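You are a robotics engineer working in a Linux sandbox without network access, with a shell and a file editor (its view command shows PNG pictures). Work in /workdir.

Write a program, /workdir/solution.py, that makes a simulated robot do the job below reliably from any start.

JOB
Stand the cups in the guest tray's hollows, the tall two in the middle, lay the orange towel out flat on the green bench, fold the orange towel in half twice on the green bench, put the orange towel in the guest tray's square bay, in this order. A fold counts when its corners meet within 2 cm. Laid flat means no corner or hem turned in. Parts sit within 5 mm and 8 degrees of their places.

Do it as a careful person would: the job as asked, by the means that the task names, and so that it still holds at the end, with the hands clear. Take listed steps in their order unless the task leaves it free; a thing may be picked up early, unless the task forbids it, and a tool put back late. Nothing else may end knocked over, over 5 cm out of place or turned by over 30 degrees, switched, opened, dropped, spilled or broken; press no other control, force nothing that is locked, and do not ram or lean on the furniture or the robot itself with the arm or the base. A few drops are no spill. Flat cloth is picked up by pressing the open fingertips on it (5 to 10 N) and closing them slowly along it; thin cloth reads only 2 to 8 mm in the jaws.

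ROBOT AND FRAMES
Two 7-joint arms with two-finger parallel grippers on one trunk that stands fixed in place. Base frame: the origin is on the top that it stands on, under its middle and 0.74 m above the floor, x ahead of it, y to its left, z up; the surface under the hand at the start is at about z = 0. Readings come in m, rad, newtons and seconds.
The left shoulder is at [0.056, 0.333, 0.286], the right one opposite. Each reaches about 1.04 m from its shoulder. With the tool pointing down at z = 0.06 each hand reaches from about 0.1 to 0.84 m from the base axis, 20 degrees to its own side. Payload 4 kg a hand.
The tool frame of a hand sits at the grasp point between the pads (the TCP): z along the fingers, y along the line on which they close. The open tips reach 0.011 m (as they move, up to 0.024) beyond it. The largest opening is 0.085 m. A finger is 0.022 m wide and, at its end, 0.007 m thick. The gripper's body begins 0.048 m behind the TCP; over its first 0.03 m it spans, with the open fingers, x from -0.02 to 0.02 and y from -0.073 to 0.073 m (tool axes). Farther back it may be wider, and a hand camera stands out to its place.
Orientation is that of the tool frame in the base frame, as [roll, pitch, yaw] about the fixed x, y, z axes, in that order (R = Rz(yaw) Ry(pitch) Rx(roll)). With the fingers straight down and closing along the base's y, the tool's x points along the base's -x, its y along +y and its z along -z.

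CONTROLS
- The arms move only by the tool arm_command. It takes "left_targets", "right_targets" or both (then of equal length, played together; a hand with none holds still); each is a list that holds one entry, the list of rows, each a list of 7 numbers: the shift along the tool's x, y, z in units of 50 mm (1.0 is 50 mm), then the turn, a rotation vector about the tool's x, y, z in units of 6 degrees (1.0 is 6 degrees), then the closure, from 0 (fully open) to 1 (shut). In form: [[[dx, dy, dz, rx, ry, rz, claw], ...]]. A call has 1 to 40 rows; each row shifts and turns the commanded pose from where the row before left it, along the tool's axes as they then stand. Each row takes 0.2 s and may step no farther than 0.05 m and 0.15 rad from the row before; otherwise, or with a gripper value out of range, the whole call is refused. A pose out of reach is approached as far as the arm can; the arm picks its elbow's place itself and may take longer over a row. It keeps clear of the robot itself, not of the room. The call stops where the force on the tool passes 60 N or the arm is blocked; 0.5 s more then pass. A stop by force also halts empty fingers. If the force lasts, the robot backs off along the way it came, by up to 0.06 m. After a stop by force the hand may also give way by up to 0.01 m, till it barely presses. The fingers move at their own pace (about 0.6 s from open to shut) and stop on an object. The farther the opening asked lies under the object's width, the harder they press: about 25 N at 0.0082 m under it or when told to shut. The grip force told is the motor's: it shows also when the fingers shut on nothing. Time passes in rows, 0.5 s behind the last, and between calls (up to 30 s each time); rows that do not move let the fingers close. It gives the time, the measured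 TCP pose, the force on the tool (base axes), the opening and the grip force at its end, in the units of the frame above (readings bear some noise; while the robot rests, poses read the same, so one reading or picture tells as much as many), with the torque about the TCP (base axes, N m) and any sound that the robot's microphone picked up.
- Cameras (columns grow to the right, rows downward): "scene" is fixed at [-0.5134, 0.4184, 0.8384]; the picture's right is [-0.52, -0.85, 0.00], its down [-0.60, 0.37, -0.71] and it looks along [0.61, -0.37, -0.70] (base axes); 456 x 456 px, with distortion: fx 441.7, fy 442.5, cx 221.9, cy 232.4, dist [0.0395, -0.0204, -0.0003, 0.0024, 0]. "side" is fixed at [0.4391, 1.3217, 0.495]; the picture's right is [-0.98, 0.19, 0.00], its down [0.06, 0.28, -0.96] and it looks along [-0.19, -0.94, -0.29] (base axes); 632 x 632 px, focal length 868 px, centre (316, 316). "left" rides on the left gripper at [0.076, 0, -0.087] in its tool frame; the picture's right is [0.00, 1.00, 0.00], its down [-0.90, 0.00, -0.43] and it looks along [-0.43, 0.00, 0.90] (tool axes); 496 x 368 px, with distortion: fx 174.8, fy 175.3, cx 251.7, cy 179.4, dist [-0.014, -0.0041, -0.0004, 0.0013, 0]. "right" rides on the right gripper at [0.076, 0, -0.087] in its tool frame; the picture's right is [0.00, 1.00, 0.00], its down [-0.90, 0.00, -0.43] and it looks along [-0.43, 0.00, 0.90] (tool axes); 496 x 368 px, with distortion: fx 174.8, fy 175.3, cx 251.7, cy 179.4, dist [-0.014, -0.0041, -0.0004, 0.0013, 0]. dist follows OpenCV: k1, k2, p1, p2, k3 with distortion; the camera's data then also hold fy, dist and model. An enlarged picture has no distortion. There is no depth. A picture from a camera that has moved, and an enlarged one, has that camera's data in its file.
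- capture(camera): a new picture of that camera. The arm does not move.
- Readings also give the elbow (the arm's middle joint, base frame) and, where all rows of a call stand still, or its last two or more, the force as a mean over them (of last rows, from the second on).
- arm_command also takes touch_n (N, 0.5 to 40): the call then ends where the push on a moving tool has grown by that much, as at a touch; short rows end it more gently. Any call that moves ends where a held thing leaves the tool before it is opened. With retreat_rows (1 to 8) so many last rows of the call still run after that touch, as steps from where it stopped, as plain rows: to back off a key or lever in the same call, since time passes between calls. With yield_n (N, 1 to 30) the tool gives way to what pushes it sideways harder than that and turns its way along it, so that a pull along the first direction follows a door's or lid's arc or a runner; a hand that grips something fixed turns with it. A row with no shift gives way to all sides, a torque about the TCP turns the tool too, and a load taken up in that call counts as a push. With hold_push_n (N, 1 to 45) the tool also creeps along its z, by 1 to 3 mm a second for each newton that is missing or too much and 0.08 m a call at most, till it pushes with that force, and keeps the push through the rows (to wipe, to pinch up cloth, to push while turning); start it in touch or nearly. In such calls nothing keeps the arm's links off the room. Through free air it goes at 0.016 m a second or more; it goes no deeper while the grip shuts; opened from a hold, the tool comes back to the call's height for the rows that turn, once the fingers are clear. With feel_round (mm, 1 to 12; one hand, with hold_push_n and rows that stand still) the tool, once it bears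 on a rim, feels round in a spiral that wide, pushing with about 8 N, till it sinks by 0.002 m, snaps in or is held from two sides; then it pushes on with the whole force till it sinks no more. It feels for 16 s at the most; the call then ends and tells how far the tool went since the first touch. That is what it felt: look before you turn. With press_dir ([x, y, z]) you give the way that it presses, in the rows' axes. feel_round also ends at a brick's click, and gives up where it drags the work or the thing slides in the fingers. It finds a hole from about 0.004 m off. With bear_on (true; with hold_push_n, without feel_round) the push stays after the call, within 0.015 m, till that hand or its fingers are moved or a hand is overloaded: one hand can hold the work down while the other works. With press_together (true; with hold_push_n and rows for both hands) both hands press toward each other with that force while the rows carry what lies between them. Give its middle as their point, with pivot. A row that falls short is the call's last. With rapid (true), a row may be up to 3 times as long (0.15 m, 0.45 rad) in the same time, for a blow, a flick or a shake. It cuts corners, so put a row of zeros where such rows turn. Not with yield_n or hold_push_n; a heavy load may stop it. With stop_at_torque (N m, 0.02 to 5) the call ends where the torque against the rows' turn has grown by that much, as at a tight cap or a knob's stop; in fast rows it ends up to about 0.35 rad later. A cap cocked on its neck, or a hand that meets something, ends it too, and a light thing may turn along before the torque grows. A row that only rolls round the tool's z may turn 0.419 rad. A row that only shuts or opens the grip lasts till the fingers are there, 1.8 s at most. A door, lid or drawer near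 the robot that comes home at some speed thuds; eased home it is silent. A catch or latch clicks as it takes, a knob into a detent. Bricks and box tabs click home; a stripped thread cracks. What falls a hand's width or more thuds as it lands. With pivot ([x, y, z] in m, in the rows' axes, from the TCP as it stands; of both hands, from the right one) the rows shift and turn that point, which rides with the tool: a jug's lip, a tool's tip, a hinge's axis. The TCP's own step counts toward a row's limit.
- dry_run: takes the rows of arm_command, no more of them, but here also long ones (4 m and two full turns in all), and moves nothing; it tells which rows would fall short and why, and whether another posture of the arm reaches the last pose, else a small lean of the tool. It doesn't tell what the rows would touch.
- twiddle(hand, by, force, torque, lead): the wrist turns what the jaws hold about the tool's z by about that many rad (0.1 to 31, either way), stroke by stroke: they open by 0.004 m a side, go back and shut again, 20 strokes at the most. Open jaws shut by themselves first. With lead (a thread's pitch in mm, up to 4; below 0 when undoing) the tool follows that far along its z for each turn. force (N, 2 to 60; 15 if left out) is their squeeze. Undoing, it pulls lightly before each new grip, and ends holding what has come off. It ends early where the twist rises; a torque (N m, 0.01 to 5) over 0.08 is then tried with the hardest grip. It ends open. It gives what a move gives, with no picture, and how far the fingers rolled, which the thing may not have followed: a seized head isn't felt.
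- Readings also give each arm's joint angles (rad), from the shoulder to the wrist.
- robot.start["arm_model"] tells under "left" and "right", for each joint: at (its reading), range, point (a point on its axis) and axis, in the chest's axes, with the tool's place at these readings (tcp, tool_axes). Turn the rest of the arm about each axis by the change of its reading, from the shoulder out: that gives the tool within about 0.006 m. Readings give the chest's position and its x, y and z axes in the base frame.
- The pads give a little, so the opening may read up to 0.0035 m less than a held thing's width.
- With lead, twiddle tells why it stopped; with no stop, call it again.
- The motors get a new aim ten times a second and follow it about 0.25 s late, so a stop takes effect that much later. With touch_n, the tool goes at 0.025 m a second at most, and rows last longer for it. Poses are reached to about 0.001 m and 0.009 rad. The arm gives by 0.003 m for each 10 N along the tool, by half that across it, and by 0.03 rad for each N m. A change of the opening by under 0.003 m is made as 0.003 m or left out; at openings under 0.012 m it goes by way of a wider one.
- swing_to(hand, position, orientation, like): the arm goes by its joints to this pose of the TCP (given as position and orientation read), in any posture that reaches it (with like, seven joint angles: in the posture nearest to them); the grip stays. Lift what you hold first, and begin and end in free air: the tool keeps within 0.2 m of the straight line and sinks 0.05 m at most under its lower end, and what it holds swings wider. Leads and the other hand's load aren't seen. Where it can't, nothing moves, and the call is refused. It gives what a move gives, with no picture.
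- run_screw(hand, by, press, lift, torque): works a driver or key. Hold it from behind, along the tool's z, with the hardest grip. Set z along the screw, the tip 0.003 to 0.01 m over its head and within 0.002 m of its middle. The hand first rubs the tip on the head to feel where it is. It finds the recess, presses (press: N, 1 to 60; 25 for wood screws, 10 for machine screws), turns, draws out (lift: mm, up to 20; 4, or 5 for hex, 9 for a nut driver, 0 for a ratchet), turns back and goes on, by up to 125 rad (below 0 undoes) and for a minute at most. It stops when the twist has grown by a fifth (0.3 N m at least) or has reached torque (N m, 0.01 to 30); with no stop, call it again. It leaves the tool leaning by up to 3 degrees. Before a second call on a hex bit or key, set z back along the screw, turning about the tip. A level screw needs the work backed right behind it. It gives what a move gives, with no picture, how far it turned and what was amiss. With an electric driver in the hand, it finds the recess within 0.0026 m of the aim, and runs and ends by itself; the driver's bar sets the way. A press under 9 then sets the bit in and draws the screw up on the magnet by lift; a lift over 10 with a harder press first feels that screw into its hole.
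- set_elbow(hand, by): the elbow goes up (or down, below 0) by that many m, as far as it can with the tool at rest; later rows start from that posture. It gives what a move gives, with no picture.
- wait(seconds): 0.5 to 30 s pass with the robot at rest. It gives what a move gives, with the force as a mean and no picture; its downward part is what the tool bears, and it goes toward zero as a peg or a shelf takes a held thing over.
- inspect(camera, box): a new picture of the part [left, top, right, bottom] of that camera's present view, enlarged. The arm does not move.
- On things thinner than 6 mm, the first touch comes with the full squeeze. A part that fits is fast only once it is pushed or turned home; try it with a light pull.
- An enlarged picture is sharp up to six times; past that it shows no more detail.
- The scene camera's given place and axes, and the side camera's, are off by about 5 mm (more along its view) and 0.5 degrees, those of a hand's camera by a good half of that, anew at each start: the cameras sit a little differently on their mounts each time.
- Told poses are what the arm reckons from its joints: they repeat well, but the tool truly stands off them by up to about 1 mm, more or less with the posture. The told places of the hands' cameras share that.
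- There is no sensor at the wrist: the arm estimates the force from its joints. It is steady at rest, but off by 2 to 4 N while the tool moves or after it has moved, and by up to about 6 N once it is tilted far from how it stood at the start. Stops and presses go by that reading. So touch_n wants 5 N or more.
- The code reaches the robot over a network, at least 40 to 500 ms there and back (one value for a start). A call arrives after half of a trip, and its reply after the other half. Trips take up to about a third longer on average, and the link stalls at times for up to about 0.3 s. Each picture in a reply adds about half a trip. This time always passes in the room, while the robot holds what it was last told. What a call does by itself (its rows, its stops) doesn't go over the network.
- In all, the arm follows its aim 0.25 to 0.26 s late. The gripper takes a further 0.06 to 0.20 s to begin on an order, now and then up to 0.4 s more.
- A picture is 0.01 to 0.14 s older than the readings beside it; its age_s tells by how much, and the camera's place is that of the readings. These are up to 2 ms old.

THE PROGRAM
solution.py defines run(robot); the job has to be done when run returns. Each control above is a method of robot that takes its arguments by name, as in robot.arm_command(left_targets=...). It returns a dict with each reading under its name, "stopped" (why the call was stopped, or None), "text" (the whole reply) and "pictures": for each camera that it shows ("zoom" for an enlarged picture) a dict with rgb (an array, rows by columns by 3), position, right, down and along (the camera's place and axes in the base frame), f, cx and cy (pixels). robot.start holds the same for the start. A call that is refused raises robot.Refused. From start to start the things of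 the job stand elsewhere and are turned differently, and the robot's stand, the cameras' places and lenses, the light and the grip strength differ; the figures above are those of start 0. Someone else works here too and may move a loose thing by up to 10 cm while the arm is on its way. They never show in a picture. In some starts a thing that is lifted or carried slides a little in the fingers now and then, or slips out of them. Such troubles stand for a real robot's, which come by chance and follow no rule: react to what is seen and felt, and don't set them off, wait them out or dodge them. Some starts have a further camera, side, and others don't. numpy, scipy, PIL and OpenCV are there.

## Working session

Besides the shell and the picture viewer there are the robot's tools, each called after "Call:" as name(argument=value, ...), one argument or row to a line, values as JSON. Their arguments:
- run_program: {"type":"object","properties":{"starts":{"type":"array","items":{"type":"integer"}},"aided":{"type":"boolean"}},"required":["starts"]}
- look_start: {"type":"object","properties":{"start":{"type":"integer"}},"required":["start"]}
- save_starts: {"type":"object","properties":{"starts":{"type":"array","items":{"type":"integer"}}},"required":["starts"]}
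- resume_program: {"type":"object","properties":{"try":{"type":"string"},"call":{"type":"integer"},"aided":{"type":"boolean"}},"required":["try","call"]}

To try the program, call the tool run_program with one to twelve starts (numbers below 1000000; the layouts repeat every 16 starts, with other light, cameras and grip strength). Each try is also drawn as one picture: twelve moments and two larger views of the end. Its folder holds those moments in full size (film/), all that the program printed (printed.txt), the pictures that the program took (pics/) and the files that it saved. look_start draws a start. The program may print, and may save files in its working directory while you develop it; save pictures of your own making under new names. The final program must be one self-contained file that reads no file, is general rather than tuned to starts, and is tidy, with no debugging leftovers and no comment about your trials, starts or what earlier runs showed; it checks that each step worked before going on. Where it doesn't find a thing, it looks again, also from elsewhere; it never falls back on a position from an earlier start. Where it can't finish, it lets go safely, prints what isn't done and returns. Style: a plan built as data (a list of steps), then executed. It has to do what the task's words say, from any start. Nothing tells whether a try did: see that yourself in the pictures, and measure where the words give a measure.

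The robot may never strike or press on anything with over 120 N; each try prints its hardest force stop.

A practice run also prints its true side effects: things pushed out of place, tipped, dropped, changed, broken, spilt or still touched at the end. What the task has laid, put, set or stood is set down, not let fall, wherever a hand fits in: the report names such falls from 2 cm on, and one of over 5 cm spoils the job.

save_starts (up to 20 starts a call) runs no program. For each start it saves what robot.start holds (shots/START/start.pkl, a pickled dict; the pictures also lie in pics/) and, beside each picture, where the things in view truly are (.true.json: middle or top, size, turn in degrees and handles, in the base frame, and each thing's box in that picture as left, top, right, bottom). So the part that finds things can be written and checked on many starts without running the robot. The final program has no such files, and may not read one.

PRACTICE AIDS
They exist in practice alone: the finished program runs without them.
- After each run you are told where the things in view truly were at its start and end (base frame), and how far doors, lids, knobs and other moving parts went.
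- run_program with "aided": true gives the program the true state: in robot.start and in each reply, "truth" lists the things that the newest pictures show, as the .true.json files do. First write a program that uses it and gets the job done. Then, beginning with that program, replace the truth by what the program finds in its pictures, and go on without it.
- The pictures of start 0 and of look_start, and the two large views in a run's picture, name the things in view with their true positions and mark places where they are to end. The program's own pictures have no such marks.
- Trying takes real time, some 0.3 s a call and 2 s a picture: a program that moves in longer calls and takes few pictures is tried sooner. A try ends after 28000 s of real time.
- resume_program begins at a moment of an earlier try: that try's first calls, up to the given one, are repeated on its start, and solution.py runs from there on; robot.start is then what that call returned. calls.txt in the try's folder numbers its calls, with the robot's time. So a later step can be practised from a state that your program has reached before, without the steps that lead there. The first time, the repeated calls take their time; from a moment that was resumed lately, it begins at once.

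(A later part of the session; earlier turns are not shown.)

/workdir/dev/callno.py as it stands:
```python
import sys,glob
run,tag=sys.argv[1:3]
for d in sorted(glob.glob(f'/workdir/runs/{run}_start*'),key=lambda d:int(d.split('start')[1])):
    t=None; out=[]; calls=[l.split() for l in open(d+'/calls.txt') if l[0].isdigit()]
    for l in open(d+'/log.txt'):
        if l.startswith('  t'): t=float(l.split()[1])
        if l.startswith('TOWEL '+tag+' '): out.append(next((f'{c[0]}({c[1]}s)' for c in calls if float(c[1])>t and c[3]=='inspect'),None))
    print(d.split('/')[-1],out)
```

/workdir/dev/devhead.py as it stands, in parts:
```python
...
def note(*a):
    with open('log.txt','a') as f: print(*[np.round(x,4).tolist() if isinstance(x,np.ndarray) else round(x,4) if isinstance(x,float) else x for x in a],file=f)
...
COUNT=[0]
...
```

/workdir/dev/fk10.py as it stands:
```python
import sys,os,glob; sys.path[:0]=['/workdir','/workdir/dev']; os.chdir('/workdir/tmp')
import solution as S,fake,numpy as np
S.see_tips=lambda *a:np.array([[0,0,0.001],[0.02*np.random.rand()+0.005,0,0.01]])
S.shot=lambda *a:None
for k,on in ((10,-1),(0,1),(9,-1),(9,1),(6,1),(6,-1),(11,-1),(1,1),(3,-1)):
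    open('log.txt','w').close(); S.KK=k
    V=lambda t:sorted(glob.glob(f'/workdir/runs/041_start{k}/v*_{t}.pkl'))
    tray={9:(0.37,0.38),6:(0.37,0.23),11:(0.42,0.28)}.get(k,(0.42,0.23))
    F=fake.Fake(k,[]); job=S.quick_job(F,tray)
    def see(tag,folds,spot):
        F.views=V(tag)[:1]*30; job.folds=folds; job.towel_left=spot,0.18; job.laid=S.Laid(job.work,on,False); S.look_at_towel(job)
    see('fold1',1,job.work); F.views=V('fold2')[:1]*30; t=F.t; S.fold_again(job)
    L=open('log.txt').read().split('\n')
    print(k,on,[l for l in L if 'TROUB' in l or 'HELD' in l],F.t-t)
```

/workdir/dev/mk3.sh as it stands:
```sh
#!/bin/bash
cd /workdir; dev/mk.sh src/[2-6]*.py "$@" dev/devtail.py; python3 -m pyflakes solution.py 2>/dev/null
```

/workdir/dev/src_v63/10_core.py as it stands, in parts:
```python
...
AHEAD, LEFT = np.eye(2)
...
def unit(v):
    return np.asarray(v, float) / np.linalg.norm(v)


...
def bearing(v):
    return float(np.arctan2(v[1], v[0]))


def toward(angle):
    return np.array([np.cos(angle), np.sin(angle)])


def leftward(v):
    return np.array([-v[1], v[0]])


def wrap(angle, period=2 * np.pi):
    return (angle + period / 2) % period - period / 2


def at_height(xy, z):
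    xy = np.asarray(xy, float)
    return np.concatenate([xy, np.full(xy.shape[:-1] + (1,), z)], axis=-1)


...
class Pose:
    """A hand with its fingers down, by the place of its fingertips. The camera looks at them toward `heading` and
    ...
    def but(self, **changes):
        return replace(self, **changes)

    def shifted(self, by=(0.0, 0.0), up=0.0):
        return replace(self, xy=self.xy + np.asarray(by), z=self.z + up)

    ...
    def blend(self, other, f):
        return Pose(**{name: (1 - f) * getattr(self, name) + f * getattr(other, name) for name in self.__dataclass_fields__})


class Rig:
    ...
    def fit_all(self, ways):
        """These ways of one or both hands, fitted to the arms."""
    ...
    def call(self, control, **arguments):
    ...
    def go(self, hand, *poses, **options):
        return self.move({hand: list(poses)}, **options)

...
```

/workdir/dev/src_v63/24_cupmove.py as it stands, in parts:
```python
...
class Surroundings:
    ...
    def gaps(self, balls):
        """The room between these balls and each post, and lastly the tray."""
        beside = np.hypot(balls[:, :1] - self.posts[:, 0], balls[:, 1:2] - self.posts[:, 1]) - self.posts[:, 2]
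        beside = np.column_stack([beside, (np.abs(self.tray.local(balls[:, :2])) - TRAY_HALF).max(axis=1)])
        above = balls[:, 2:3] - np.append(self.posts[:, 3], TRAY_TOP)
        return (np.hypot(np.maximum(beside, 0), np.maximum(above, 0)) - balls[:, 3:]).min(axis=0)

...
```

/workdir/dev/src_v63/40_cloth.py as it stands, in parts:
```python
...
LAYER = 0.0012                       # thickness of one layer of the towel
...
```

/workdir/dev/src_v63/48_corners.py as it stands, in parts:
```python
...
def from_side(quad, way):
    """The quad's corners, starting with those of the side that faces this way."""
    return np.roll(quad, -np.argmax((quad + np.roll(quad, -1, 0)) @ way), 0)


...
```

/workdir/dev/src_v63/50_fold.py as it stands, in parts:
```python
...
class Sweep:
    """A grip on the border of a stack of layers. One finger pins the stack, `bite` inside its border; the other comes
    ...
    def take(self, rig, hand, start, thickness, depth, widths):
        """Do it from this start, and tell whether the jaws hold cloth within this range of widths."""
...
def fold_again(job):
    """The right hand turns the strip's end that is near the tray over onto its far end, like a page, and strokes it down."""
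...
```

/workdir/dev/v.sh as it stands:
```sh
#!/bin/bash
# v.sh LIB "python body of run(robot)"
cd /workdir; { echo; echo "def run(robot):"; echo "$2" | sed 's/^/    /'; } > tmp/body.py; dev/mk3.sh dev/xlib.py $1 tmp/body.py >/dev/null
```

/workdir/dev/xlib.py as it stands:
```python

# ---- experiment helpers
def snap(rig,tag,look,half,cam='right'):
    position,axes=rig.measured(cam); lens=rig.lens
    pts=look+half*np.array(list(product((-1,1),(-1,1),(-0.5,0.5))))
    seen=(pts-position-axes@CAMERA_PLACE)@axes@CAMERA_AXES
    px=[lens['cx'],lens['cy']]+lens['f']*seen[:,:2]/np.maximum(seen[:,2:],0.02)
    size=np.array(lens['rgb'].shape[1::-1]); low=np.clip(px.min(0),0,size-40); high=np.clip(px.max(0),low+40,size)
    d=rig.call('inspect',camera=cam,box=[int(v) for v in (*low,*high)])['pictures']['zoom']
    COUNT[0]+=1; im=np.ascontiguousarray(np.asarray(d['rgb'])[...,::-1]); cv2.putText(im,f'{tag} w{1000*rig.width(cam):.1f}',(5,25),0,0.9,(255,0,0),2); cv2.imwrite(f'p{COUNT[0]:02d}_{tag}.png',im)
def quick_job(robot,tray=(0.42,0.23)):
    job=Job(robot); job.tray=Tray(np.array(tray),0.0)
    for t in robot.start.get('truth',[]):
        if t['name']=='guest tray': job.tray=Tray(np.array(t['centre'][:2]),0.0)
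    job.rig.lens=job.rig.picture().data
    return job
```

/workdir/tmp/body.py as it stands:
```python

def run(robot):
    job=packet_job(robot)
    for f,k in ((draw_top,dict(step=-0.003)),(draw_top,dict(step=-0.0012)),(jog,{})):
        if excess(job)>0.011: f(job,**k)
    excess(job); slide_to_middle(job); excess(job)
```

```bash
cd /workdir; for d in runs/064_start*; do echo "== ${d##*start} $(grep -c ^AREA $d/log.txt)"; awk '/DONE fold the towel in half$/{f=1} f' $d/log.txt | grep -E "^(VAR|HELD|GAPS|TROUB)" | sed 's/, /,/g; s/GAPS//; s/along//; s/across//' | tr '\n' ';' | sed 's/; \([a-z2]\)/\n   \1/g'; echo; done; python3 dev/vc.py 10 190 '064_*/v*fold2.pkl+'
```

```text
== 80 3
VAR 2;HELD [0.0036]
   pinched  [43,-214,-211,44]  [-465,-483,-485,-464] 0.46 0.032 z [7,1,3,16]
   free  [-219,-214,-211,-230]  [-473,-483,-487,-471] 0.25 0.039 z [20,1,1,25]
   wide  [-263,-215,-212,-267]  [-495,-489,-494,-494] 0.29 0.019 z [8,1,1,7]
   2  [-263,-215,-212,-267]  [-495,-489,-494,-494] 0.29 0.019 z [8,1,1,7]
   hem  [-263,-215,-212,-267]  [-495,-489,-494,-494] 0.29 0.019 z [8,1,1,7]
   2  [-263,-215,-212,-267]  [-495,-489,-494,-494] 0.29 0.019 z [8,1,1,7];
== 81 5
VAR 0;HELD [0.0028]
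   pinched  [25,-205,-208,23]  [-460,-485,-490,-482] 0.46 0.032 z [26,1,1,15]
   free  [-206,-206,-209,-223]  [-470,-485,-490,-478] 0.26 0.038 z [16,1,2,8]
   wide  [-216,-206,-209,-224]  [-470,-486,-492,-481] 0.25 0.033 z [12,1,2,4]
   2  [-216,-206,-209,-224]  [-470,-486,-492,-481] 0.25 0.033 z [12,1,2,4]
   hem  [-241,-206,-209,-224]  [-472,-486,-492,-482] 0.25 0.085 z [69,1,2,1]
   2  [-225,-206,-209,-225]  [-487,-486,-492,-482] 0.25 0.049 z [3,1,2,1];
== 82 3
VAR 1;HELD [0.0032]
   pinched  [33,-210,-213,19]  [-474,-486,-485,-484] 0.45 0.035 z [6,2,8,35]
   free  [-211,-213,-217,-222]  [-484,-486,-484,-487] 0.26 0.023 z [22,1,4,4]
   crease  [-212,-213,-217,-222]  [-485,-486,-485,-487] 0.27 0.022 z [21,1,4,5]
   hem  [-218,-213,-217,-222]  [-487,-486,-485,-488] 0.27 0.018 z [15,1,3,4]
   2  [-218,-213,-217,-222]  [-487,-486,-485,-488] 0.27 0.018 z [15,1,3,4];
== 83 3
VAR 2;HELD [0.0034]
   pinched  [37,-215,-214,25]  [-469,-483,-487,-486] 0.46 0.031 z [13,1,4,31]
   free  [-212,-215,-215,-221]  [-474,-483,-487,-480] 0.27 0.026 z [16,1,3,6]
   wide  [-218,-217,-216,-222]  [-476,-483,-487,-480] 0.27 0.021 z [13,1,2,5]
   2  [-218,-217,-216,-222]  [-476,-483,-487,-480] 0.27 0.021 z [13,1,2,5]
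   hem  [-224,-219,-219,-225]  [-477,-483,-487,-481] 0.26 0.019 z [12,1,2,5]
   2  [-224,-219,-219,-225]  [-477,-483,-487,-481] 0.26 0.019 z [12,1,2,5];
== 84 3
VAR 0;HELD [0.0033]
   pinched  [31,-213,-211,7]  [-475,-483,-483,-472] 0.46 0.034 z [7,3,5,34]
   free  [-205,-213,-211,-223]  [-465,-483,-484,-470] 0.26 0.031 z [25,1,3,5]
   wide  [-227,-212,-210,-224]  [-472,-490,-490,-479] 0.25 0.025 z [14,1,3,4]
   2  [-227,-212,-210,-224]  [-472,-490,-490,-479] 0.25 0.025 z [14,1,3,4]
   hem  [-231,-212,-210,-224]  [-471,-490,-490,-480] 0.25 0.027 z [10,1,3,2]
   2  [-231,-212,-210,-224]  [-471,-490,-490,-480] 0.25 0.027 z [10,1,3,2];
== 85 8
VAR 1;HELD [0.0097]
   pinched  [-216,2,31,-209]  [-490,-468,-473,-481] 0.47 0.042 z [6,42,1,1]
   free  [-218,-217,-179,-212]  [-489,-479,-489,-481] 0.24 0.04 z [3,28,17,1]
   crease  [-214,-231,-224,-210]  [-499,-496,-493,-490] 0.26 0.047 z [2,1,18,1]
   hem  [-214,-230,-226,-210]  [-499,-497,-493,-490] 0.26 0.048 z [2,1,17,1]
   2  [-214,-230,-226,-210]  [-499,-497,-493,-490] 0.26 0.048 z [2,1,17,1];
== 86 3
VAR 2;HELD [0.0029]
   pinched  [42,-216,-218,28]  [-448,-461,-467,-461] 0.48 0.031 z [5,1,5,31]
   free  [-213,-217,-219,-222]  [-459,-461,-467,-462] 0.27 0.023 z [21,1,2,9]
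   wide  [-254,-235,-234,-240]  [-467,-475,-481,-478] 0.26 0.024 z [16,1,1,8]
   2  [-254,-235,-234,-240]  [-467,-475,-481,-478] 0.26 0.024 z [16,1,1,8]
   hem  [-251,-235,-234,-240]  [-468,-475,-481,-478] 0.26 0.022 z [16,1,1,8]
   2  [-251,-235,-234,-240]  [-468,-475,-481,-478] 0.26 0.022 z [16,1,1,8];
== 87 5
VAR 0;HELD [0.0109]
   pinched  [31,-212,-213,26]  [-475,-482,-489,-479] 0.48 0.026 z [14,1,11,26]
   free  [-209,-215,-215,-215]  [-467,-481,-489,-475] 0.27 0.034 z [16,1,4,17]
   wide  [-228,-218,-218,-223]  [-471,-482,-490,-479] 0.26 0.03 z [11,1,1,6]
   2  [-228,-218,-218,-223]  [-471,-482,-490,-479] 0.26 0.03 z [11,1,1,6]
   hem  [-229,-218,-218,-223]  [-470,-482,-490,-480] 0.26 0.027 z [11,1,1,6]
   2  [-229,-218,-218,-223]  [-470,-482,-490,-480] 0.26 0.027 z [11,1,1,6];
== 88 3
VAR 1;HELD [0.0036]
   pinched  [19,-212,-210,29]  [-479,-483,-491,-478] 0.45 0.03 z [6,3,6,13]
   free  [-200,-213,-212,-226]  [-472,-483,-491,-473] 0.25 0.035 z [21,1,4,19]
   crease  [-207,-209,-205,-223]  [-490,-501,-507,-498] 0.26 0.031 z [22,1,4,23]
   hem  [-218,-209,-205,-225]  [-492,-501,-507,-500] 0.26 0.03 z [21,1,4,21]
   2  [-218,-209,-205,-225]  [-492,-501,-507,-500] 0.26 0.03 z [21,1,4,21];
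== 89 3
VAR 2;HELD [0.0036]
   pinched  [128,-136,-138,119]  [-448,-460,-465,-457] 0.47 0.03 z [13,2,4,26]
   free  [-133,-137,-139,-140]  [-466,-460,-464,-468] 0.27 0.021 z [18,1,2,8]
   wide  [-181,-162,-164,-171]  [-455,-457,-462,-467] 0.27 0.026 z [8,1,1,3]
   2  [-181,-162,-164,-171]  [-455,-457,-462,-467] 0.27 0.026 z [8,1,1,3]
   hem  [-184,-162,-164,-171]  [-453,-457,-462,-467] 0.27 0.026 z [6,1,1,3]
   2  [-184,-162,-164,-171]  [-453,-457,-462,-467] 0.27 0.026 z [6,1,1,3];
== 90 3
VAR 0;HELD [0.0028]
   pinched  [32,-212,-217,24]  [-476,-483,-486,-485] 0.46 0.032 z [4,1,7,32]
   free  [-214,-213,-218,-223]  [-480,-483,-487,-483] 0.26 0.035 z [16,1,3,8]
   wide  [-222,-210,-214,-221]  [-497,-500,-505,-504] 0.26 0.035 z [13,1,2,4]
   2  [-222,-210,-214,-221]  [-497,-500,-505,-504] 0.26 0.035 z [13,1,2,4]
   hem  [-222,-210,-214,-221]  [-497,-500,-505,-504] 0.26 0.035 z [13,1,2,4]
   2  [-222,-210,-214,-221]  [-497,-500,-505,-504] 0.26 0.035 z [13,1,2,4];
== 91 3
VAR 1;HELD [0.0036]
   pinched  [67,-162,-164,65]  [-477,-485,-491,-485] 0.44 0.029 z [3,1,3,12]
   free  [-161,-163,-165,-154]  [-475,-485,-490,-491] 0.24 0.037 z [18,1,2,22]
   crease  [-161,-161,-161,-193]  [-493,-499,-506,-506] 0.27 0.028 z [22,1,2,10]
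   hem  [-170,-161,-161,-193]  [-494,-499,-506,-507] 0.27 0.033 z [18,1,3,8]
   2  [-170,-161,-161,-193]  [-494,-499,-506,-507] 0.27 0.033 z [18,1,3,8];
```

View /workdir/tmp/m.png

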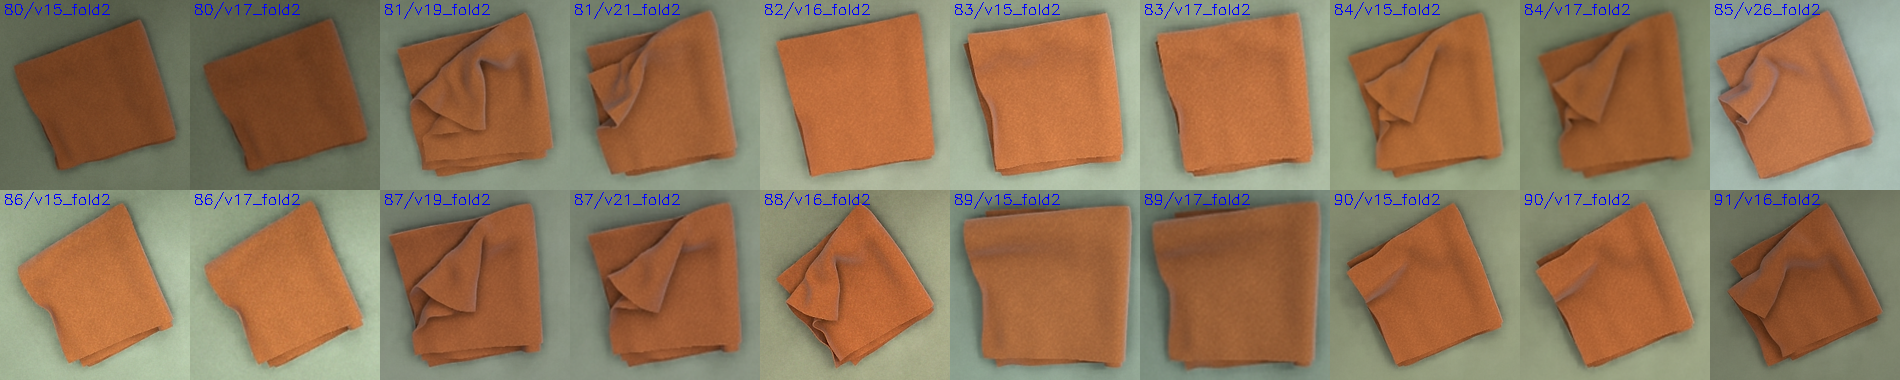

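```bash
cd /workdir; python3 - <<'E'
import cv2,glob,numpy as np
rows=[]
for s in (84,87,82,83,80):
    fs=sorted(glob.glob(f'/workdir/runs/064_start{s}/p*.png'))[:5]
    ims=[cv2.resize(cv2.imread(f),(396,294)) for f in fs]
    for f,im in zip(fs,ims): cv2.putText(im,f.split('start')[-1],(3,14),0,0.5,(255,0,0),1)
    rows.append(np.hstack(ims))
cv2.imwrite('/workdir/tmp/m.png',np.vstack(rows))
E
```

```text
(no output)
```

View /workdir/tmp/m.png

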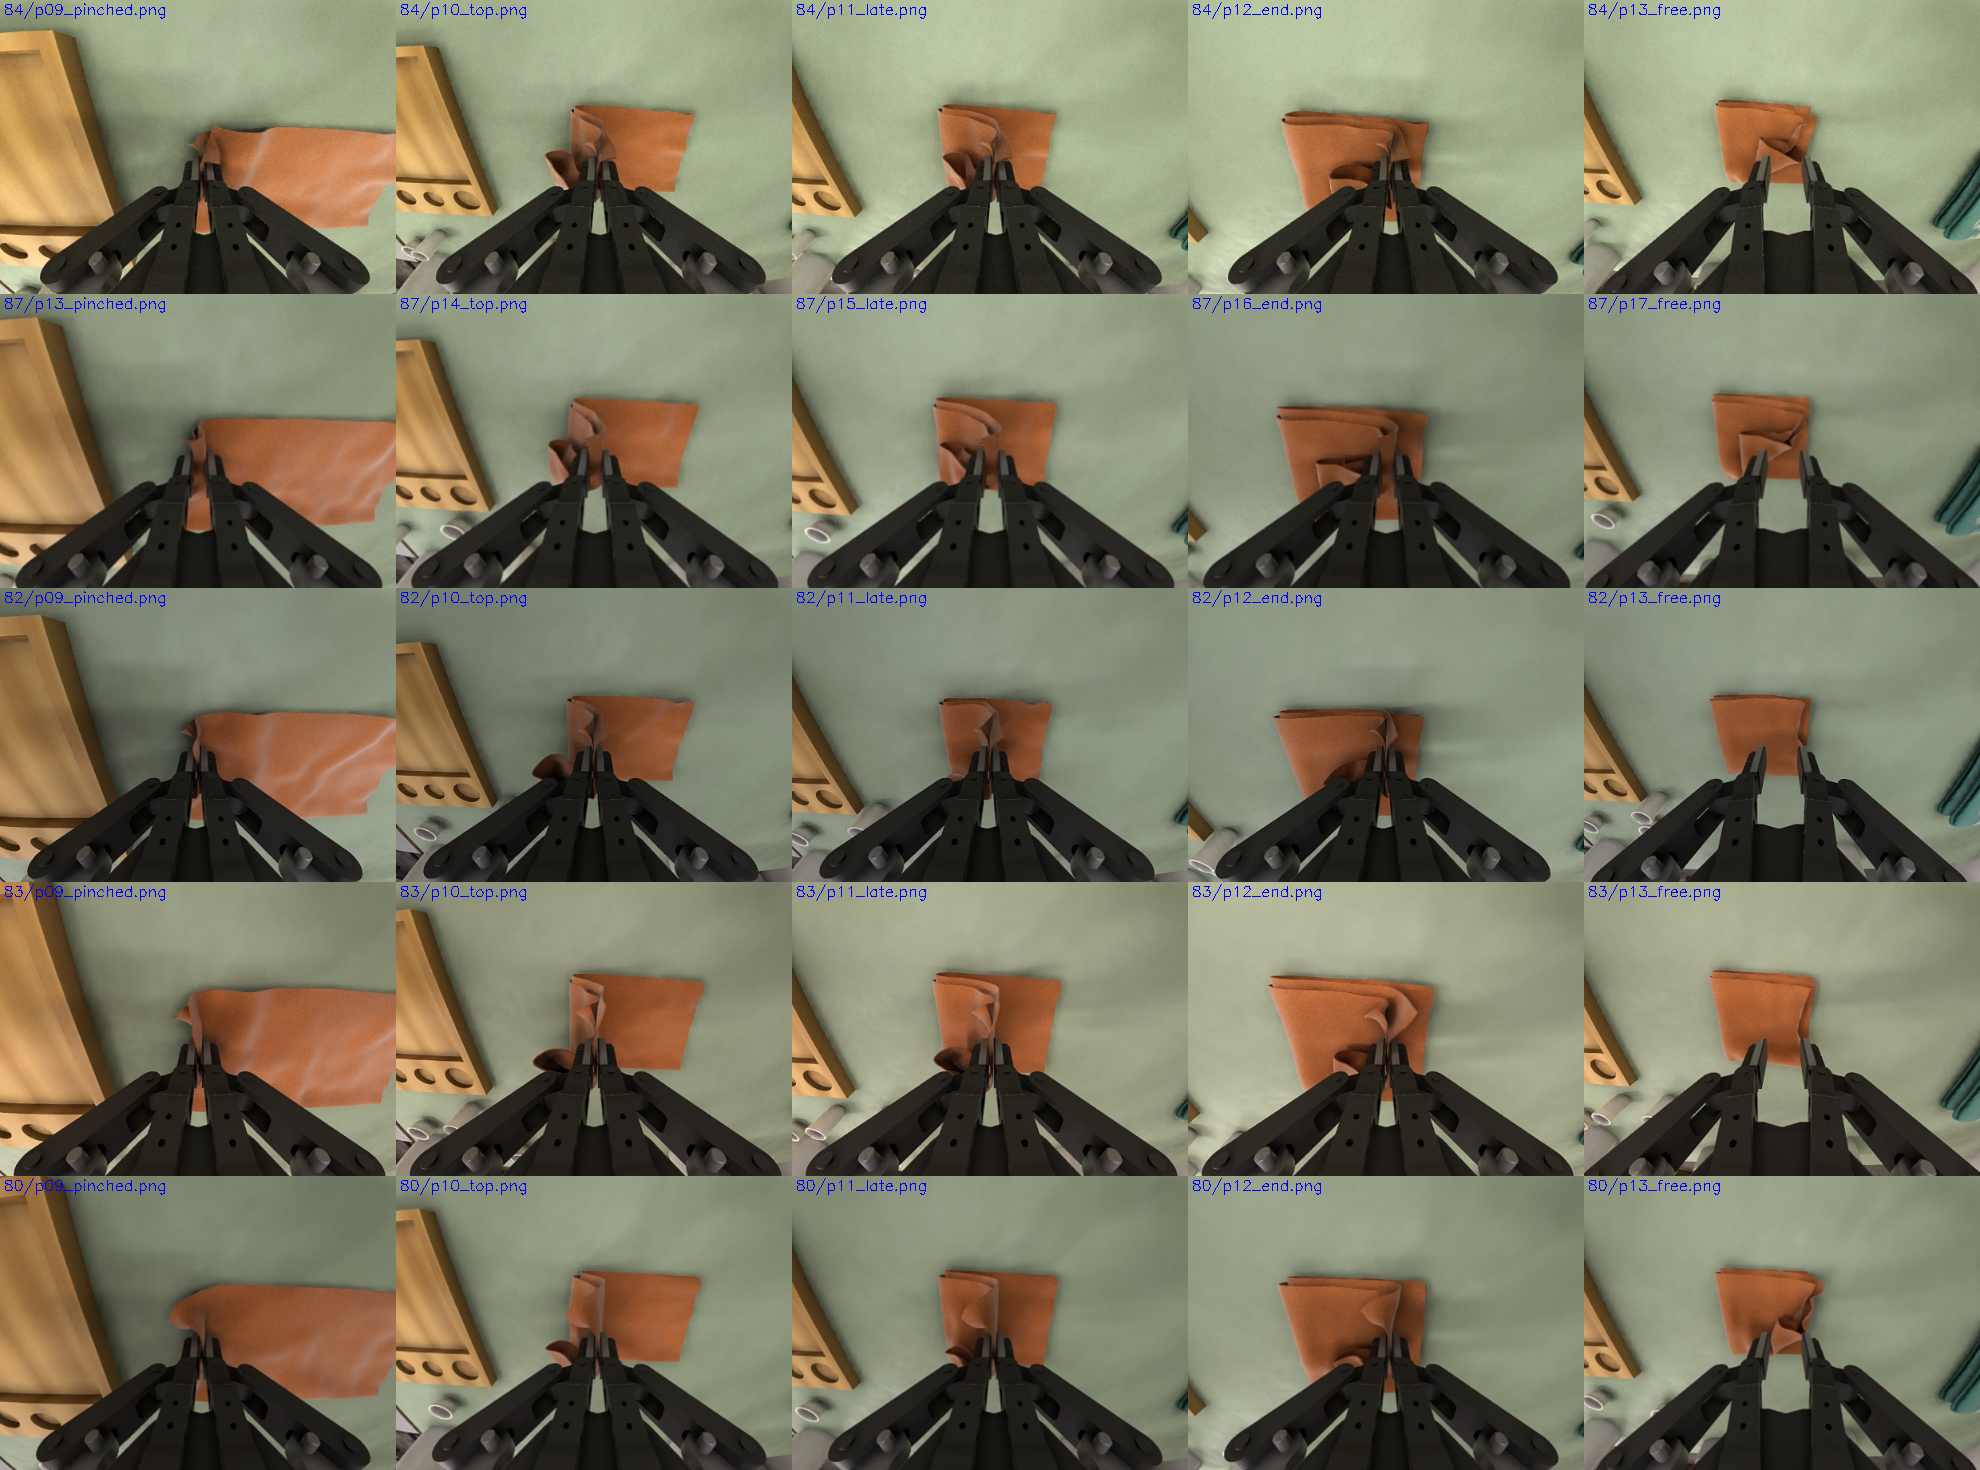

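```bash
cd /workdir; python3 dev/callno.py 064 fold1; cat > dev/y2.py <<'E'

def shot(rig,tag,cam='right'):
    d=rig.call('capture',camera=cam)['pictures'][cam]; COUNT[0]+=1
    im=np.ascontiguousarray(np.asarray(d['rgb'])[...,::-1]); cv2.imwrite(f'p{COUNT[0]:02d}_{tag}.png',im)
def page(job,aside=0.028,tilt=0.8,bite=0.042,over=0.003,z_end=0.014,high=0.057,pull=0.0,by=0.6,stroke=True,shots=True):
    rig, hand = job.rig, "right"; note('VAR',aside,tilt,bite,over,z_end,high,pull,by)
    a, b, c, d = from_side(job.towel.quad, LEFT)
    outward, aside = leftward(unit(c - d)), job.laid.onward * aside
    sweep = Sweep((a + b) / 2 + aside * unit(b - a), leftward(unit(b - a)), bite, LAYER)
    start = Pose(sweep.pin, 0.02, sweep.start.heading, 0.0)
    heading=start.heading + wrap(bearing(outward) - bearing(sweep.inward))
    roll=-tilt*(leftward(toward(heading))@outward)
    end = Pose((c + d) / 2 + aside * unit(c - d) - outward * (bite - over), z_end, heading, 0.0)
    arc = [start.blend(end, (1 - np.cos(t)) / 2).shifted(up=high * np.sin(t)).but(roll=roll*min(t/np.pi/by,1)) for t in np.linspace(0, np.pi, 17)]
    gap=0.02
    apart = arc[-1].shifted(-outward*np.cos(tilt)*gap/2,np.sin(tilt)*gap/2).but(opening=gap)
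    away=apart.shifted(outward*0.06*np.cos(pull),0.06*np.sin(pull))
    off = [arc[-1].blend(apart, 0.5), apart, apart, away, away.shifted(up=0.03), end.but(z=0.1,opening=gap)]
    down = [end.shifted(outward * run).but(z=z) for run, z in (
        (-0.035, 0.08), (-0.035, 0.03), (-0.035, 0.012), (bite + 0.004, 0.009), (bite + 0.004, 0.1))]
    way = rig.fit_all({hand: [sweep.start] + arc + off+down})[hand]
    if not sweep.take(rig, hand, way[0], 1.3 * LAYER, 0.0045, (0.0015, 0.02)):
        return
    job.folds, job.towel_left = 2, ((a + b + 3 * c + 3 * d) / 8, 0.14)
    if shots:
        rig.go(hand, *way[1:12], step=0.02); shot(rig,'late')
        rig.go(hand, *way[12:1 + len(arc)], step=0.02); shot(rig,'end')
    else: rig.go(hand, *way[1:1 + len(arc)], step=0.02)
    gaps(rig,'end')
    rig.go(hand, *way[1 + len(arc):-len(down)-2], step=0.012); rig.go(hand,*way[-len(down)-2:-len(down)])
    snap(rig,'free',at_height(job.towel_left[0],0.01),0.1); gaps(rig, 'free')
    if stroke:
        rig.go(hand,*way[-len(down):],step=0.015); snap(rig,'stroked',at_height(job.towel_left[0],0.01),0.1); gaps(rig,'stroked')
E
dev/v.sh dev/y2.py "job=packet_job(robot,1)
page(job,0.028,0.8,pull=0.5)"; python3 - <<'E'
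import re
s=open('/workdir/dev/fk10.py').read().replace('S.fold_again(job)','S.snap=lambda *a:None; S.page(job,0.028,0.8,pull=0.5)')
open('/workdir/dev/fk11.py','w').write(s)
E
python3 dev/fk11.py; grep "t " tmp/log.txt | tail -6 | sed 's/| l [^|]*|/|/'
```

```text
064_start80 ['54(146.3s)']
064_start81 ['75(192.4s)']
064_start82 ['54(145.7s)']
064_start83 ['57(162.2s)']
064_start84 ['54(147.9s)']
064_start85 ['111(328.4s)']
064_start86 ['57(148.3s)']
064_start87 ['80(211.4s)']
064_start88 ['56(150.7s)']
064_start89 ['55(148.2s)']
064_start90 ['54(168.1s)']
064_start91 ['54(148.0s)']
10 -1 ['HELD [0.004]'] 28.900000000000002
0 1 ['HELD [0.004]'] 28.700000000000003
9 -1 ['HELD [0.004]'] 29.100000000000005
9 1 ['HELD [0.004]'] 29.3
6 1 ['HELD [0.004]'] 28.700000000000006
6 -1 ['HELD [0.004]'] 28.700000000000006
11 -1 ['HELD [0.004]'] 29.500000000000004
1 1 ['HELD [0.004]'] 28.900000000000002
3 -1 ['HELD [0.004]'] 28.900000000000006
  t 30.5 arm | r [0.447,0.0185,0.0266] F[0.0,0.0,0.0] w0.004 g0.0 ez0.67 q[0.2,0.4,-0.5,1.4,0.0,1.3,-0.7]  {'arm_model': {'left': {'at': [0.33161, 0.62361, 0.91961, 1.35263, -0.49026, 1.40045, -2.56633], 'range': [[-3.05433, 3.05433], [-2.19911, 2.19911], [-3.05433, 3.05433], [0.03491, 2.53073], [-3.05433, 3.05433], [-2.04204, 2.04204], [-3.05433, 3.05433]], 'point': [[0.06, 0.33, -0.1283], [0.0618, 0.33
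  t 33.8 arm | r [0.4462,-0.1355,0.0851] F[0.0,0.0,0.0] w0.004 g0.0 ez0.67 q[0.2,0.4,-0.5,1.4,0.0,1.3,-0.5]  {'arm_model': {'left': {'at': [0.33161, 0.62361, 0.91961, 1.35263, -0.49026, 1.40045, -2.56633], 'range': [[-3.05433, 3.05433], [-2.19911, 2.19911], [-3.05433, 3.05433], [0.03491, 2.53073], [-3.05433, 3.05433], [-2.04204, 2.04204], [-3.05433, 3.05433]], 'point': [[0.06, 0.33, -0.1283], [0.0618, 0.33
  t 35.5 arm | r [0.4458,-0.1961,0.0306] F[0.0,0.0,0.0] w0.004 g0.0 ez0.67 q[0.2,0.4,-0.5,1.4,0.0,1.3,-0.3]  {'arm_model': {'left': {'at': [0.33161, 0.62361, 0.91961, 1.35263, -0.49026, 1.40045, -2.56633], 'range': [[-3.05433, 3.05433], [-2.19911, 2.19911], [-3.05433, 3.05433], [0.03491, 2.53073], [-3.05433, 3.05433], [-2.04204, 2.04204], [-3.05433, 3.05433]], 'point': [[0.06, 0.33, -0.1283], [0.0618, 0.33
  t 37.6 arm | r [0.4458,-0.2417,0.0664] F[0.0,0.0,0.0] w0.020000000000000007 g0.0 ez0.67 q[0.2,0.4,-0.5,1.4,0.0,1.3,-0.2]  {'arm_model': {'left': {'at': [0.33161, 0.62361, 0.91961, 1.35263, -0.49026, 1.40045, -2.56633], 'range': [[-3.05433, 3.05433], [-2.19911, 2.19911], [-3.05433, 3.05433], [0.03491, 2.53073], [-3.05433, 3.05433], [-2.04204, 2.04204], [-3.05433, 3.05433]], 'point': [[0.06, 0.33, -0.1283], [0.0618, 0.33
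  t 39.7 arm | r [0.4458,-0.179,0.1236] F[0.0,0.0,0.0] w0.020000000000000007 g0.0 ez0.67 q[0.2,0.4,-0.5,1.4,0.0,1.3,-0.4]  {'arm_model': {'left': {'at': [0.33161, 0.62361, 0.91961, 1.35263, -0.49026, 1.40045, -2.56633], 'range': [[-3.05433, 3.05433], [-2.19911, 2.19911], [-3.05433, 3.05433], [0.03491, 2.53073], [-3.05433, 3.05433], [-2.04204, 2.04204], [-3.05433, 3.05433]], 'point': [[0.06, 0.33, -0.1283], [0.0618, 0.33
  t 44.6 arm | r [0.4458,-0.225,0.1238] F[0.0,0.0,0.0] w0.004 g0.0 ez0.67 q[0.2,0.4,-0.5,1.4,0.0,1.3,-0.3]  {'arm_model': {'left': {'at': [0.33161, 0.62361, 0.91961, 1.35263, -0.49026, 1.40045, -2.56633], 'range': [[-3.05433, 3.05433], [-2.19911, 2.19911], [-3.05433, 3.05433], [0.03491, 2.53073], [-3.05433, 3.05433], [-2.04204, 2.04204], [-3.05433, 3.05433]], 'point': [[0.06, 0.33, -0.1283], [0.0618, 0.33
```

Call:
resume_program(
  try="064_start84",
  call=54,
  aided=true,
)

```text
start 84: the program ran to its end; ended at 148 s after 0 calls; force stops 0; side effects: none; picture: runs/065_start84/film.png
truly, at the start (base frame, m): low tasting cup middle [0.155, 0.342, 0.014], turned 88.0 degrees; tall aroma cup middle [0.181, 0.006, 0.025], turned 109.0 degrees; tall aroma cup middle [0.198, 0.269, 0.025], turned -162.0 degrees; low tasting cup middle [0.084, 0.056, 0.014], turned 172.0 degrees; orange towel middle [0.407, -0.25, 0.018], its own corners [[0.402, -0.143, 0.001], [0.374, -0.229, 0.001], [0.336, -0.345, 0.019], [0.503, -0.209, 0.019]], 24% lying open; green bench top [0.345, -0.195, 0.0], turned -90.0 degrees; guest tray's square bay top [0.452, 0.23, 0.006], turned -90.0 degrees; guest tray middle [0.42, 0.23, 0.009], turned -90.0 degrees; red tape gun middle [0.254, 0.552, 0.029], turned 5.0 degrees; leaflet middle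 [0.604, 0.775, 0.133], turned -90.0 degrees
truly, at the end (base frame, m): low tasting cup middle [0.155, 0.342, 0.014], turned 88.0 degrees; tall aroma cup middle [0.181, 0.006, 0.025], turned 109.0 degrees; tall aroma cup middle [0.198, 0.269, 0.025], turned -162.0 degrees; low tasting cup middle [0.084, 0.056, 0.014], turned 172.0 degrees; orange towel middle [0.42, -0.08, 0.003], its own corners [[0.481, 0.059, 0.001], [0.481, -0.217, 0.003], [0.481, -0.215, 0.005], [0.479, 0.054, 0.017]], 50% lying open; green bench top [0.345, -0.195, 0.0], turned -90.0 degrees; guest tray's square bay top [0.452, 0.23, 0.006], turned -90.0 degrees; folded teal t-shirt middle [0.33, -0.61, 0.031], turned -89.0 degrees; folded teal t-shirt middle [0.34, -0.606, 0.01], turned -91.0 degrees; teal t-shirt middle [0.629, -0.624, 0.032], its own corners (two of the hem, then the upper outer ends) [[0.611, -0.685, 0.007], [0.605, -0.625, 0.006], [0.609, -0.542, 0.006], [0.662, -0.693, 0.006]], the middle of its top edge [0.649, -0.57, 0.011], 22% lying open; bamboo basket middle [0.62, -0.63, 0.03], turned -90.0 degrees
failed
```

```bash
cd /workdir; cat > dev/last.sh <<'E'
#!/bin/bash
# last.sh N: logs and pictures of the last N runs
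cd /workdir; ds=$(ls -d runs/* | tail -${1:-1}); for d in $ds; do echo "== $d"; grep -E "^(VAR|HELD|GAPS|TROUB|TIPS|Trace)|Error" $d/log.txt | sed 's/, /,/g; s/GAPS//; s/along//; s/across//'; done
python3 - $ds <<'P'
import sys,cv2,glob,numpy as np
rows=[]
for d in sys.argv[1:]:
    ims=[]
    for f in sorted(glob.glob(d+'/p*.png'))[:5]:
        im=cv2.imread(f); s=min(400/im.shape[1],320/im.shape[0]); im=cv2.resize(im,None,fx=s,fy=s,interpolation=cv2.INTER_AREA); c=np.zeros((320,400,3),np.uint8); c[:im.shape[0],:im.shape[1]]=im[:320,:400]
        cv2.putText(c,f[5:],(3,310),0,0.5,(255,0,0),1); ims.append(c)
    rows.append(ims)
n=max(map(len,rows))
if n: cv2.imwrite('tmp/m.png',np.vstack([np.hstack(r+[np.zeros((320,400,3),np.uint8)]*(n-len(r))) for r in rows]))
P
E
chmod +x dev/last.sh; dev/last.sh; grep "  t " $(ls -d runs/* | tail -1)/log.txt | tail -6 | sed 's/| l [^|]*|/|/' | cut -c1-150
```

```text
== runs/065_start84
Traceback (most recent call last):
NameError: name 'packet_job' is not defined
```

View /workdir/tmp/m.png

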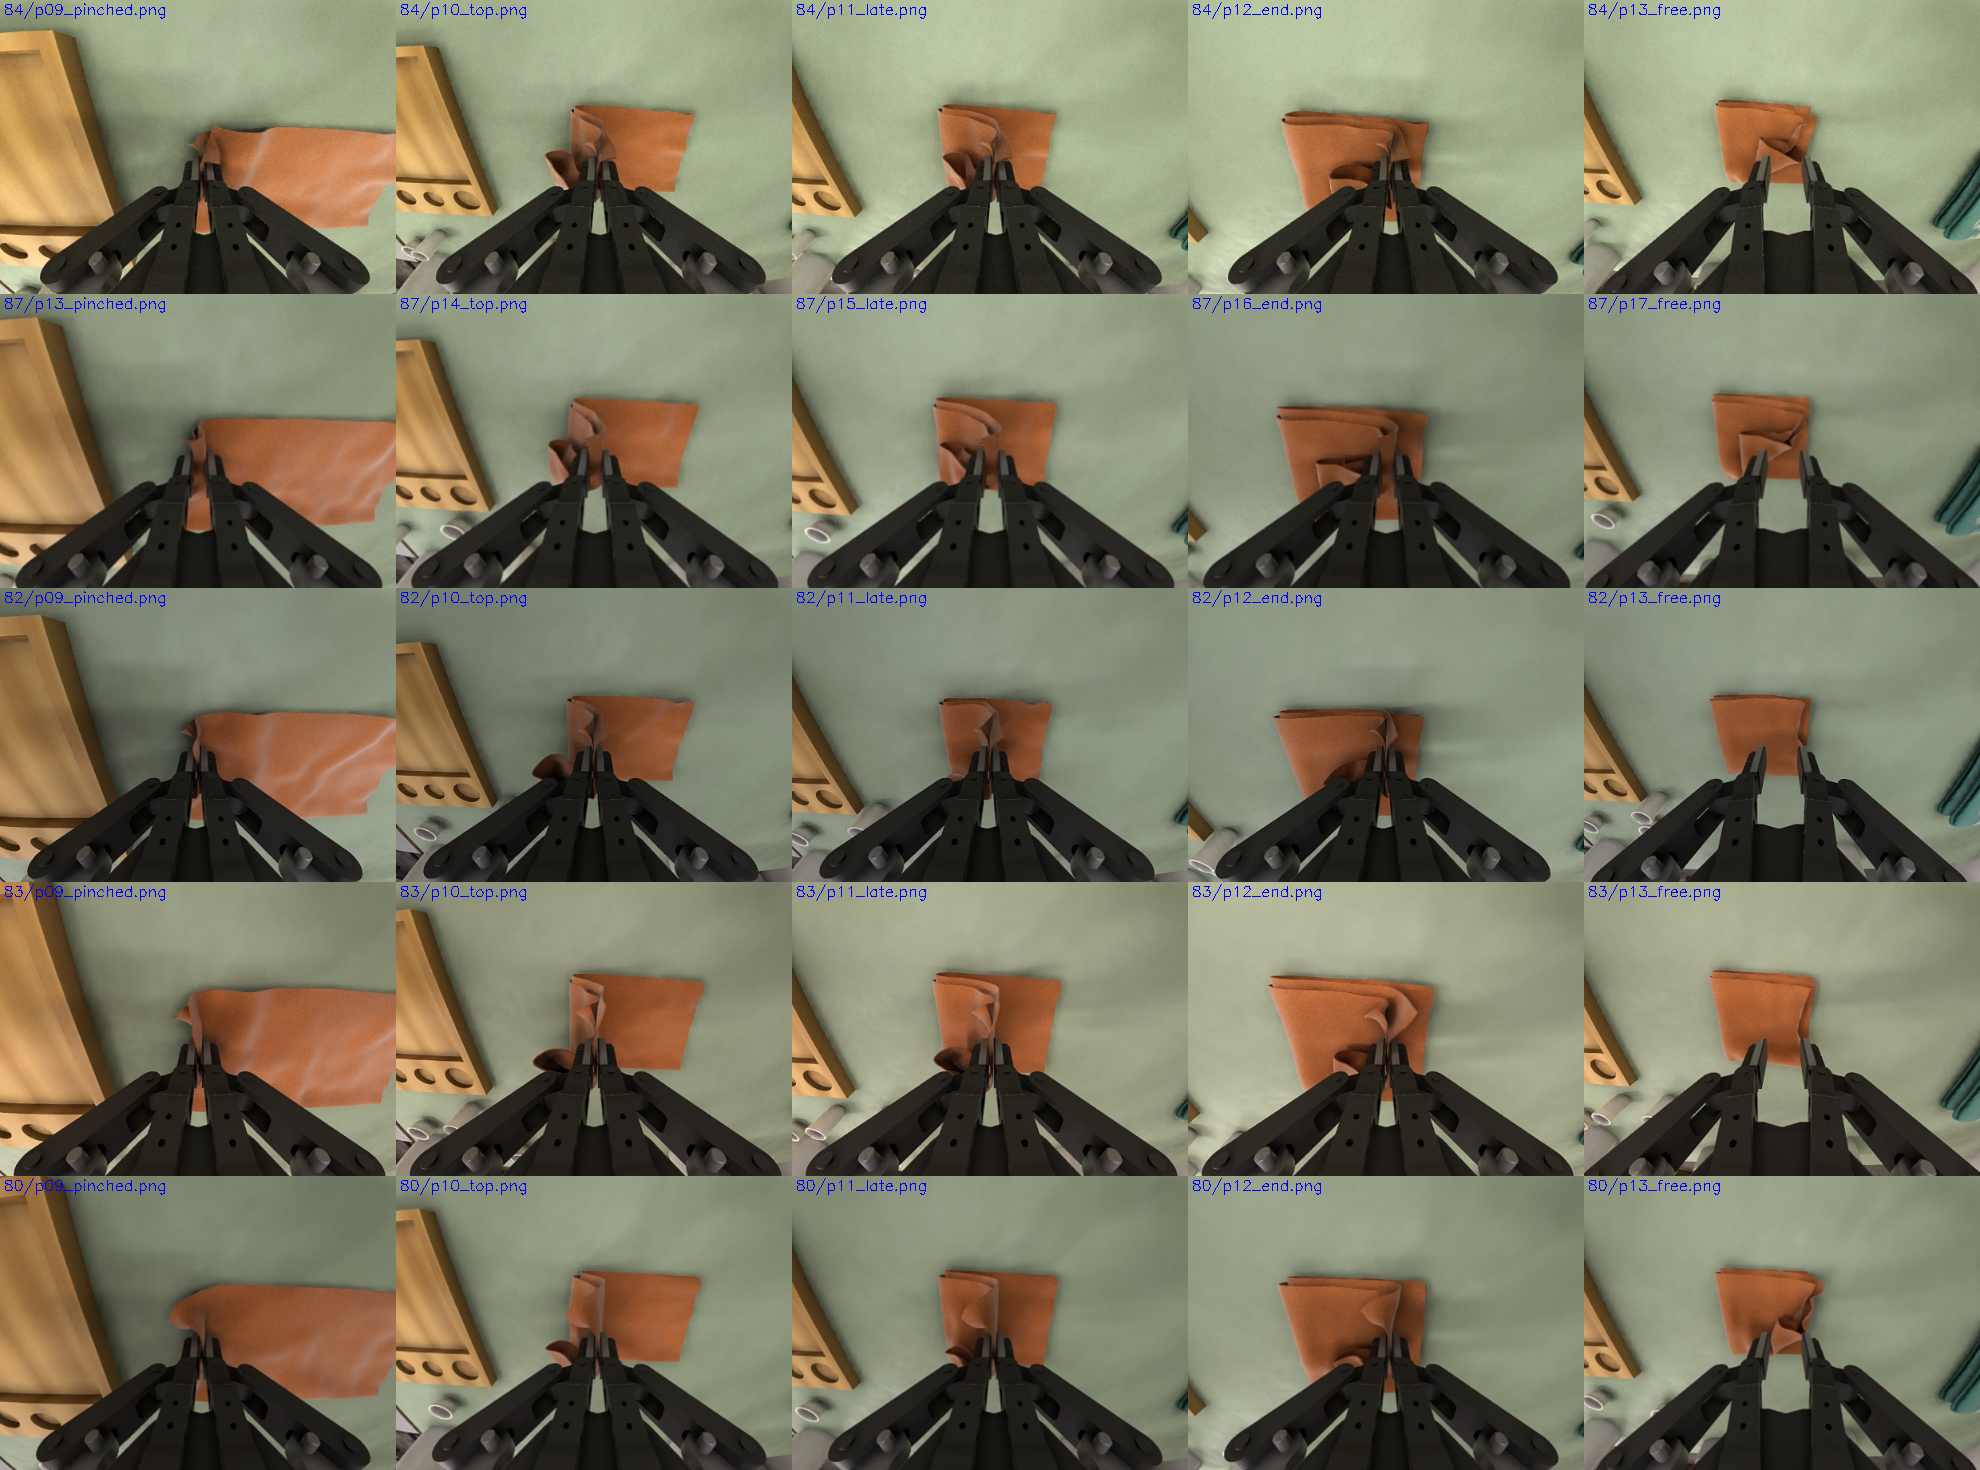

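```bash
cd /workdir; sed -n '/^RUN=/,/look_at_towel(job); return job/p' dev/x13.py >> dev/y2.py; dev/v.sh dev/y2.py "job=packet_job(robot,1)
page(job,0.028,0.8,pull=0.5)"; grep -n "def packet_job" solution.py
```

```text
1911:def packet_job(robot,folds=2):
```

Call:
resume_program(
  try="064_start84",
  call=54,
  aided=true,
)

```text
start 84: the program ran to its end; ended at 183 s after 16 calls; force stops 0; side effects: none; picture: runs/066_start84/film.png
truly, at the start (base frame, m): low tasting cup middle [0.155, 0.342, 0.014], turned 88.0 degrees; tall aroma cup middle [0.181, 0.006, 0.025], turned 109.0 degrees; tall aroma cup middle [0.198, 0.269, 0.025], turned -162.0 degrees; low tasting cup middle [0.084, 0.056, 0.014], turned 172.0 degrees; orange towel middle [0.407, -0.25, 0.018], its own corners [[0.402, -0.143, 0.001], [0.374, -0.229, 0.001], [0.336, -0.345, 0.019], [0.503, -0.209, 0.019]], 24% lying open; green bench top [0.345, -0.195, 0.0], turned -90.0 degrees; guest tray's square bay top [0.452, 0.23, 0.006], turned -90.0 degrees; guest tray middle [0.42, 0.23, 0.009], turned -90.0 degrees; red tape gun middle [0.254, 0.552, 0.029], turned 5.0 degrees; leaflet middle [0.604, 0.775, 0.133], turned -90.0 degrees
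truly, at the end (base frame, m): low tasting cup middle [0.155, 0.342, 0.014], turned 88.0 degrees; tall aroma cup middle [0.181, 0.006, 0.025], turned 109.0 degrees; tall aroma cup middle [0.198, 0.269, 0.025], turned -162.0 degrees; low tasting cup middle [0.084, 0.056, 0.014], turned 172.0 degrees; orange towel middle [0.418, -0.153, 0.005], its own corners [[0.472, -0.225, 0.016], [0.484, -0.215, 0.001], [0.485, -0.213, 0.003], [0.475, -0.225, 0.001]], 26% lying open; green bench top [0.345, -0.195, 0.0], turned -90.0 degrees; guest tray's square bay top [0.452, 0.23, 0.006], turned -90.0 degrees; red tape gun middle [0.254, 0.552, 0.029], turned 5.0 degrees; guest tray middle [0.42, 0.23, 0.009], turned -90.0 degrees; brown carton back top flap middle [0.336, 0.8, 0.011], turned to 0.0 degrees (shut 90.0, open 0.0); leaflet middle [0.604, 0.775, 0.133], turned -90.0 degrees; brown carton back wall middle [0.245, 0.8, 0.011], turned to 178.0 degrees (shut 90.0, open 0.0); folded teal t-shirt middle [0.34, -0.606, 0.01], turned -91.0 degrees; folded teal t-shirt middle [0.33, -0.61, 0.031], turned -89.0 degrees; teal t-shirt middle [0.629, -0.624, 0.032], its own corners (two of the hem, then the upper outer ends) [[0.611, -0.685, 0.007], [0.605, -0.625, 0.006], [0.609, -0.542, 0.006], [0.662, -0.693, 0.006]], the middle of its top edge [0.649, -0.57, 0.011], 22% lying open
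truly, parts that move: brown carton back top flap turns from 90 (shut) to 0 (open) degrees: 0 at the start, 0 to 0 on the way, 0 at the end; brown carton back wall turns from 90 (shut) to 0 (open) degrees: 178 at the start, 178 to 178 on the way, 178 at the end
```

```bash
cd /workdir; dev/last.sh; grep "  t " $(ls -d runs/* | tail -1)/log.txt | tail -6 | sed 's/| l [^|]*|/|/' | cut -c1-150
```

```text
== runs/066_start84
 1  [59,-217,-215,54]  [-481,-481,-481,-479] 0.5 0.017 z [1,3,5,17]
VAR 0.028 0.8 0.042 0.003 0.014 0.057 0.5 0.6
HELD [0.0033]
 pinched  [26,-213,-211,14]  [-478,-483,-483,-470] 0.46 0.037 z [8,3,5,37]
 end  [-171,-213,-211,-201]  [-470,-483,-483,-462] 0.26 0.043 z [24,3,6,36]
 free  [-196,-214,-212,-220]  [-469,-483,-484,-467] 0.26 0.035 z [22,1,3,6]
 stroked  [-225,-215,-213,-225]  [-472,-484,-485,-475] 0.26 0.022 z [16,1,3,1]
  t 166.4 arm | r [0.4536,0.0152,0.0284] F[2.3,1.2,0.4] w0.0033 g44.4 ez0.56 q[0.7,0.9,-0.1,1.5,0.2,0.8,-0.8]  
  t 169.8 arm | r [0.449,-0.1356,0.0853] F[4.1,1.8,-0.3] w0.0027 g44.5 ez0.51 q[-0.7,1.0,-0.9,2.0,-0.1,0.4,0.1]  
  t 172.2 arm | r [0.4464,-0.194,0.0303] F[1.9,2.5,1.1] w0.0027 g44.9 ez0.46 q[-0.8,1.1,-0.9,2.0,0.0,0.4,0.2]  
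  t 174.9 arm | r [0.448,-0.2402,0.0673] F[4.2,1.1,-0.8] w0.0201 g0.0 ez0.49 q[-0.9,1.1,-0.9,2.0,0.0,0.6,0.2]  
  t 177.3 arm | r [0.4466,-0.1774,0.1235] F[2.8,-0.1,0.5] w0.0201 g0.1 ez0.65 q[0.1,0.5,-0.4,1.9,0.3,0.8,-0.6]  
  t 182.9 arm | r [0.4477,-0.2227,0.1234] F[1.9,1.7,-1.1] w0.0 g36.0 ez0.65 q[-0.0,0.5,-0.4,1.9,0.3,0.8,-0.5]  
```

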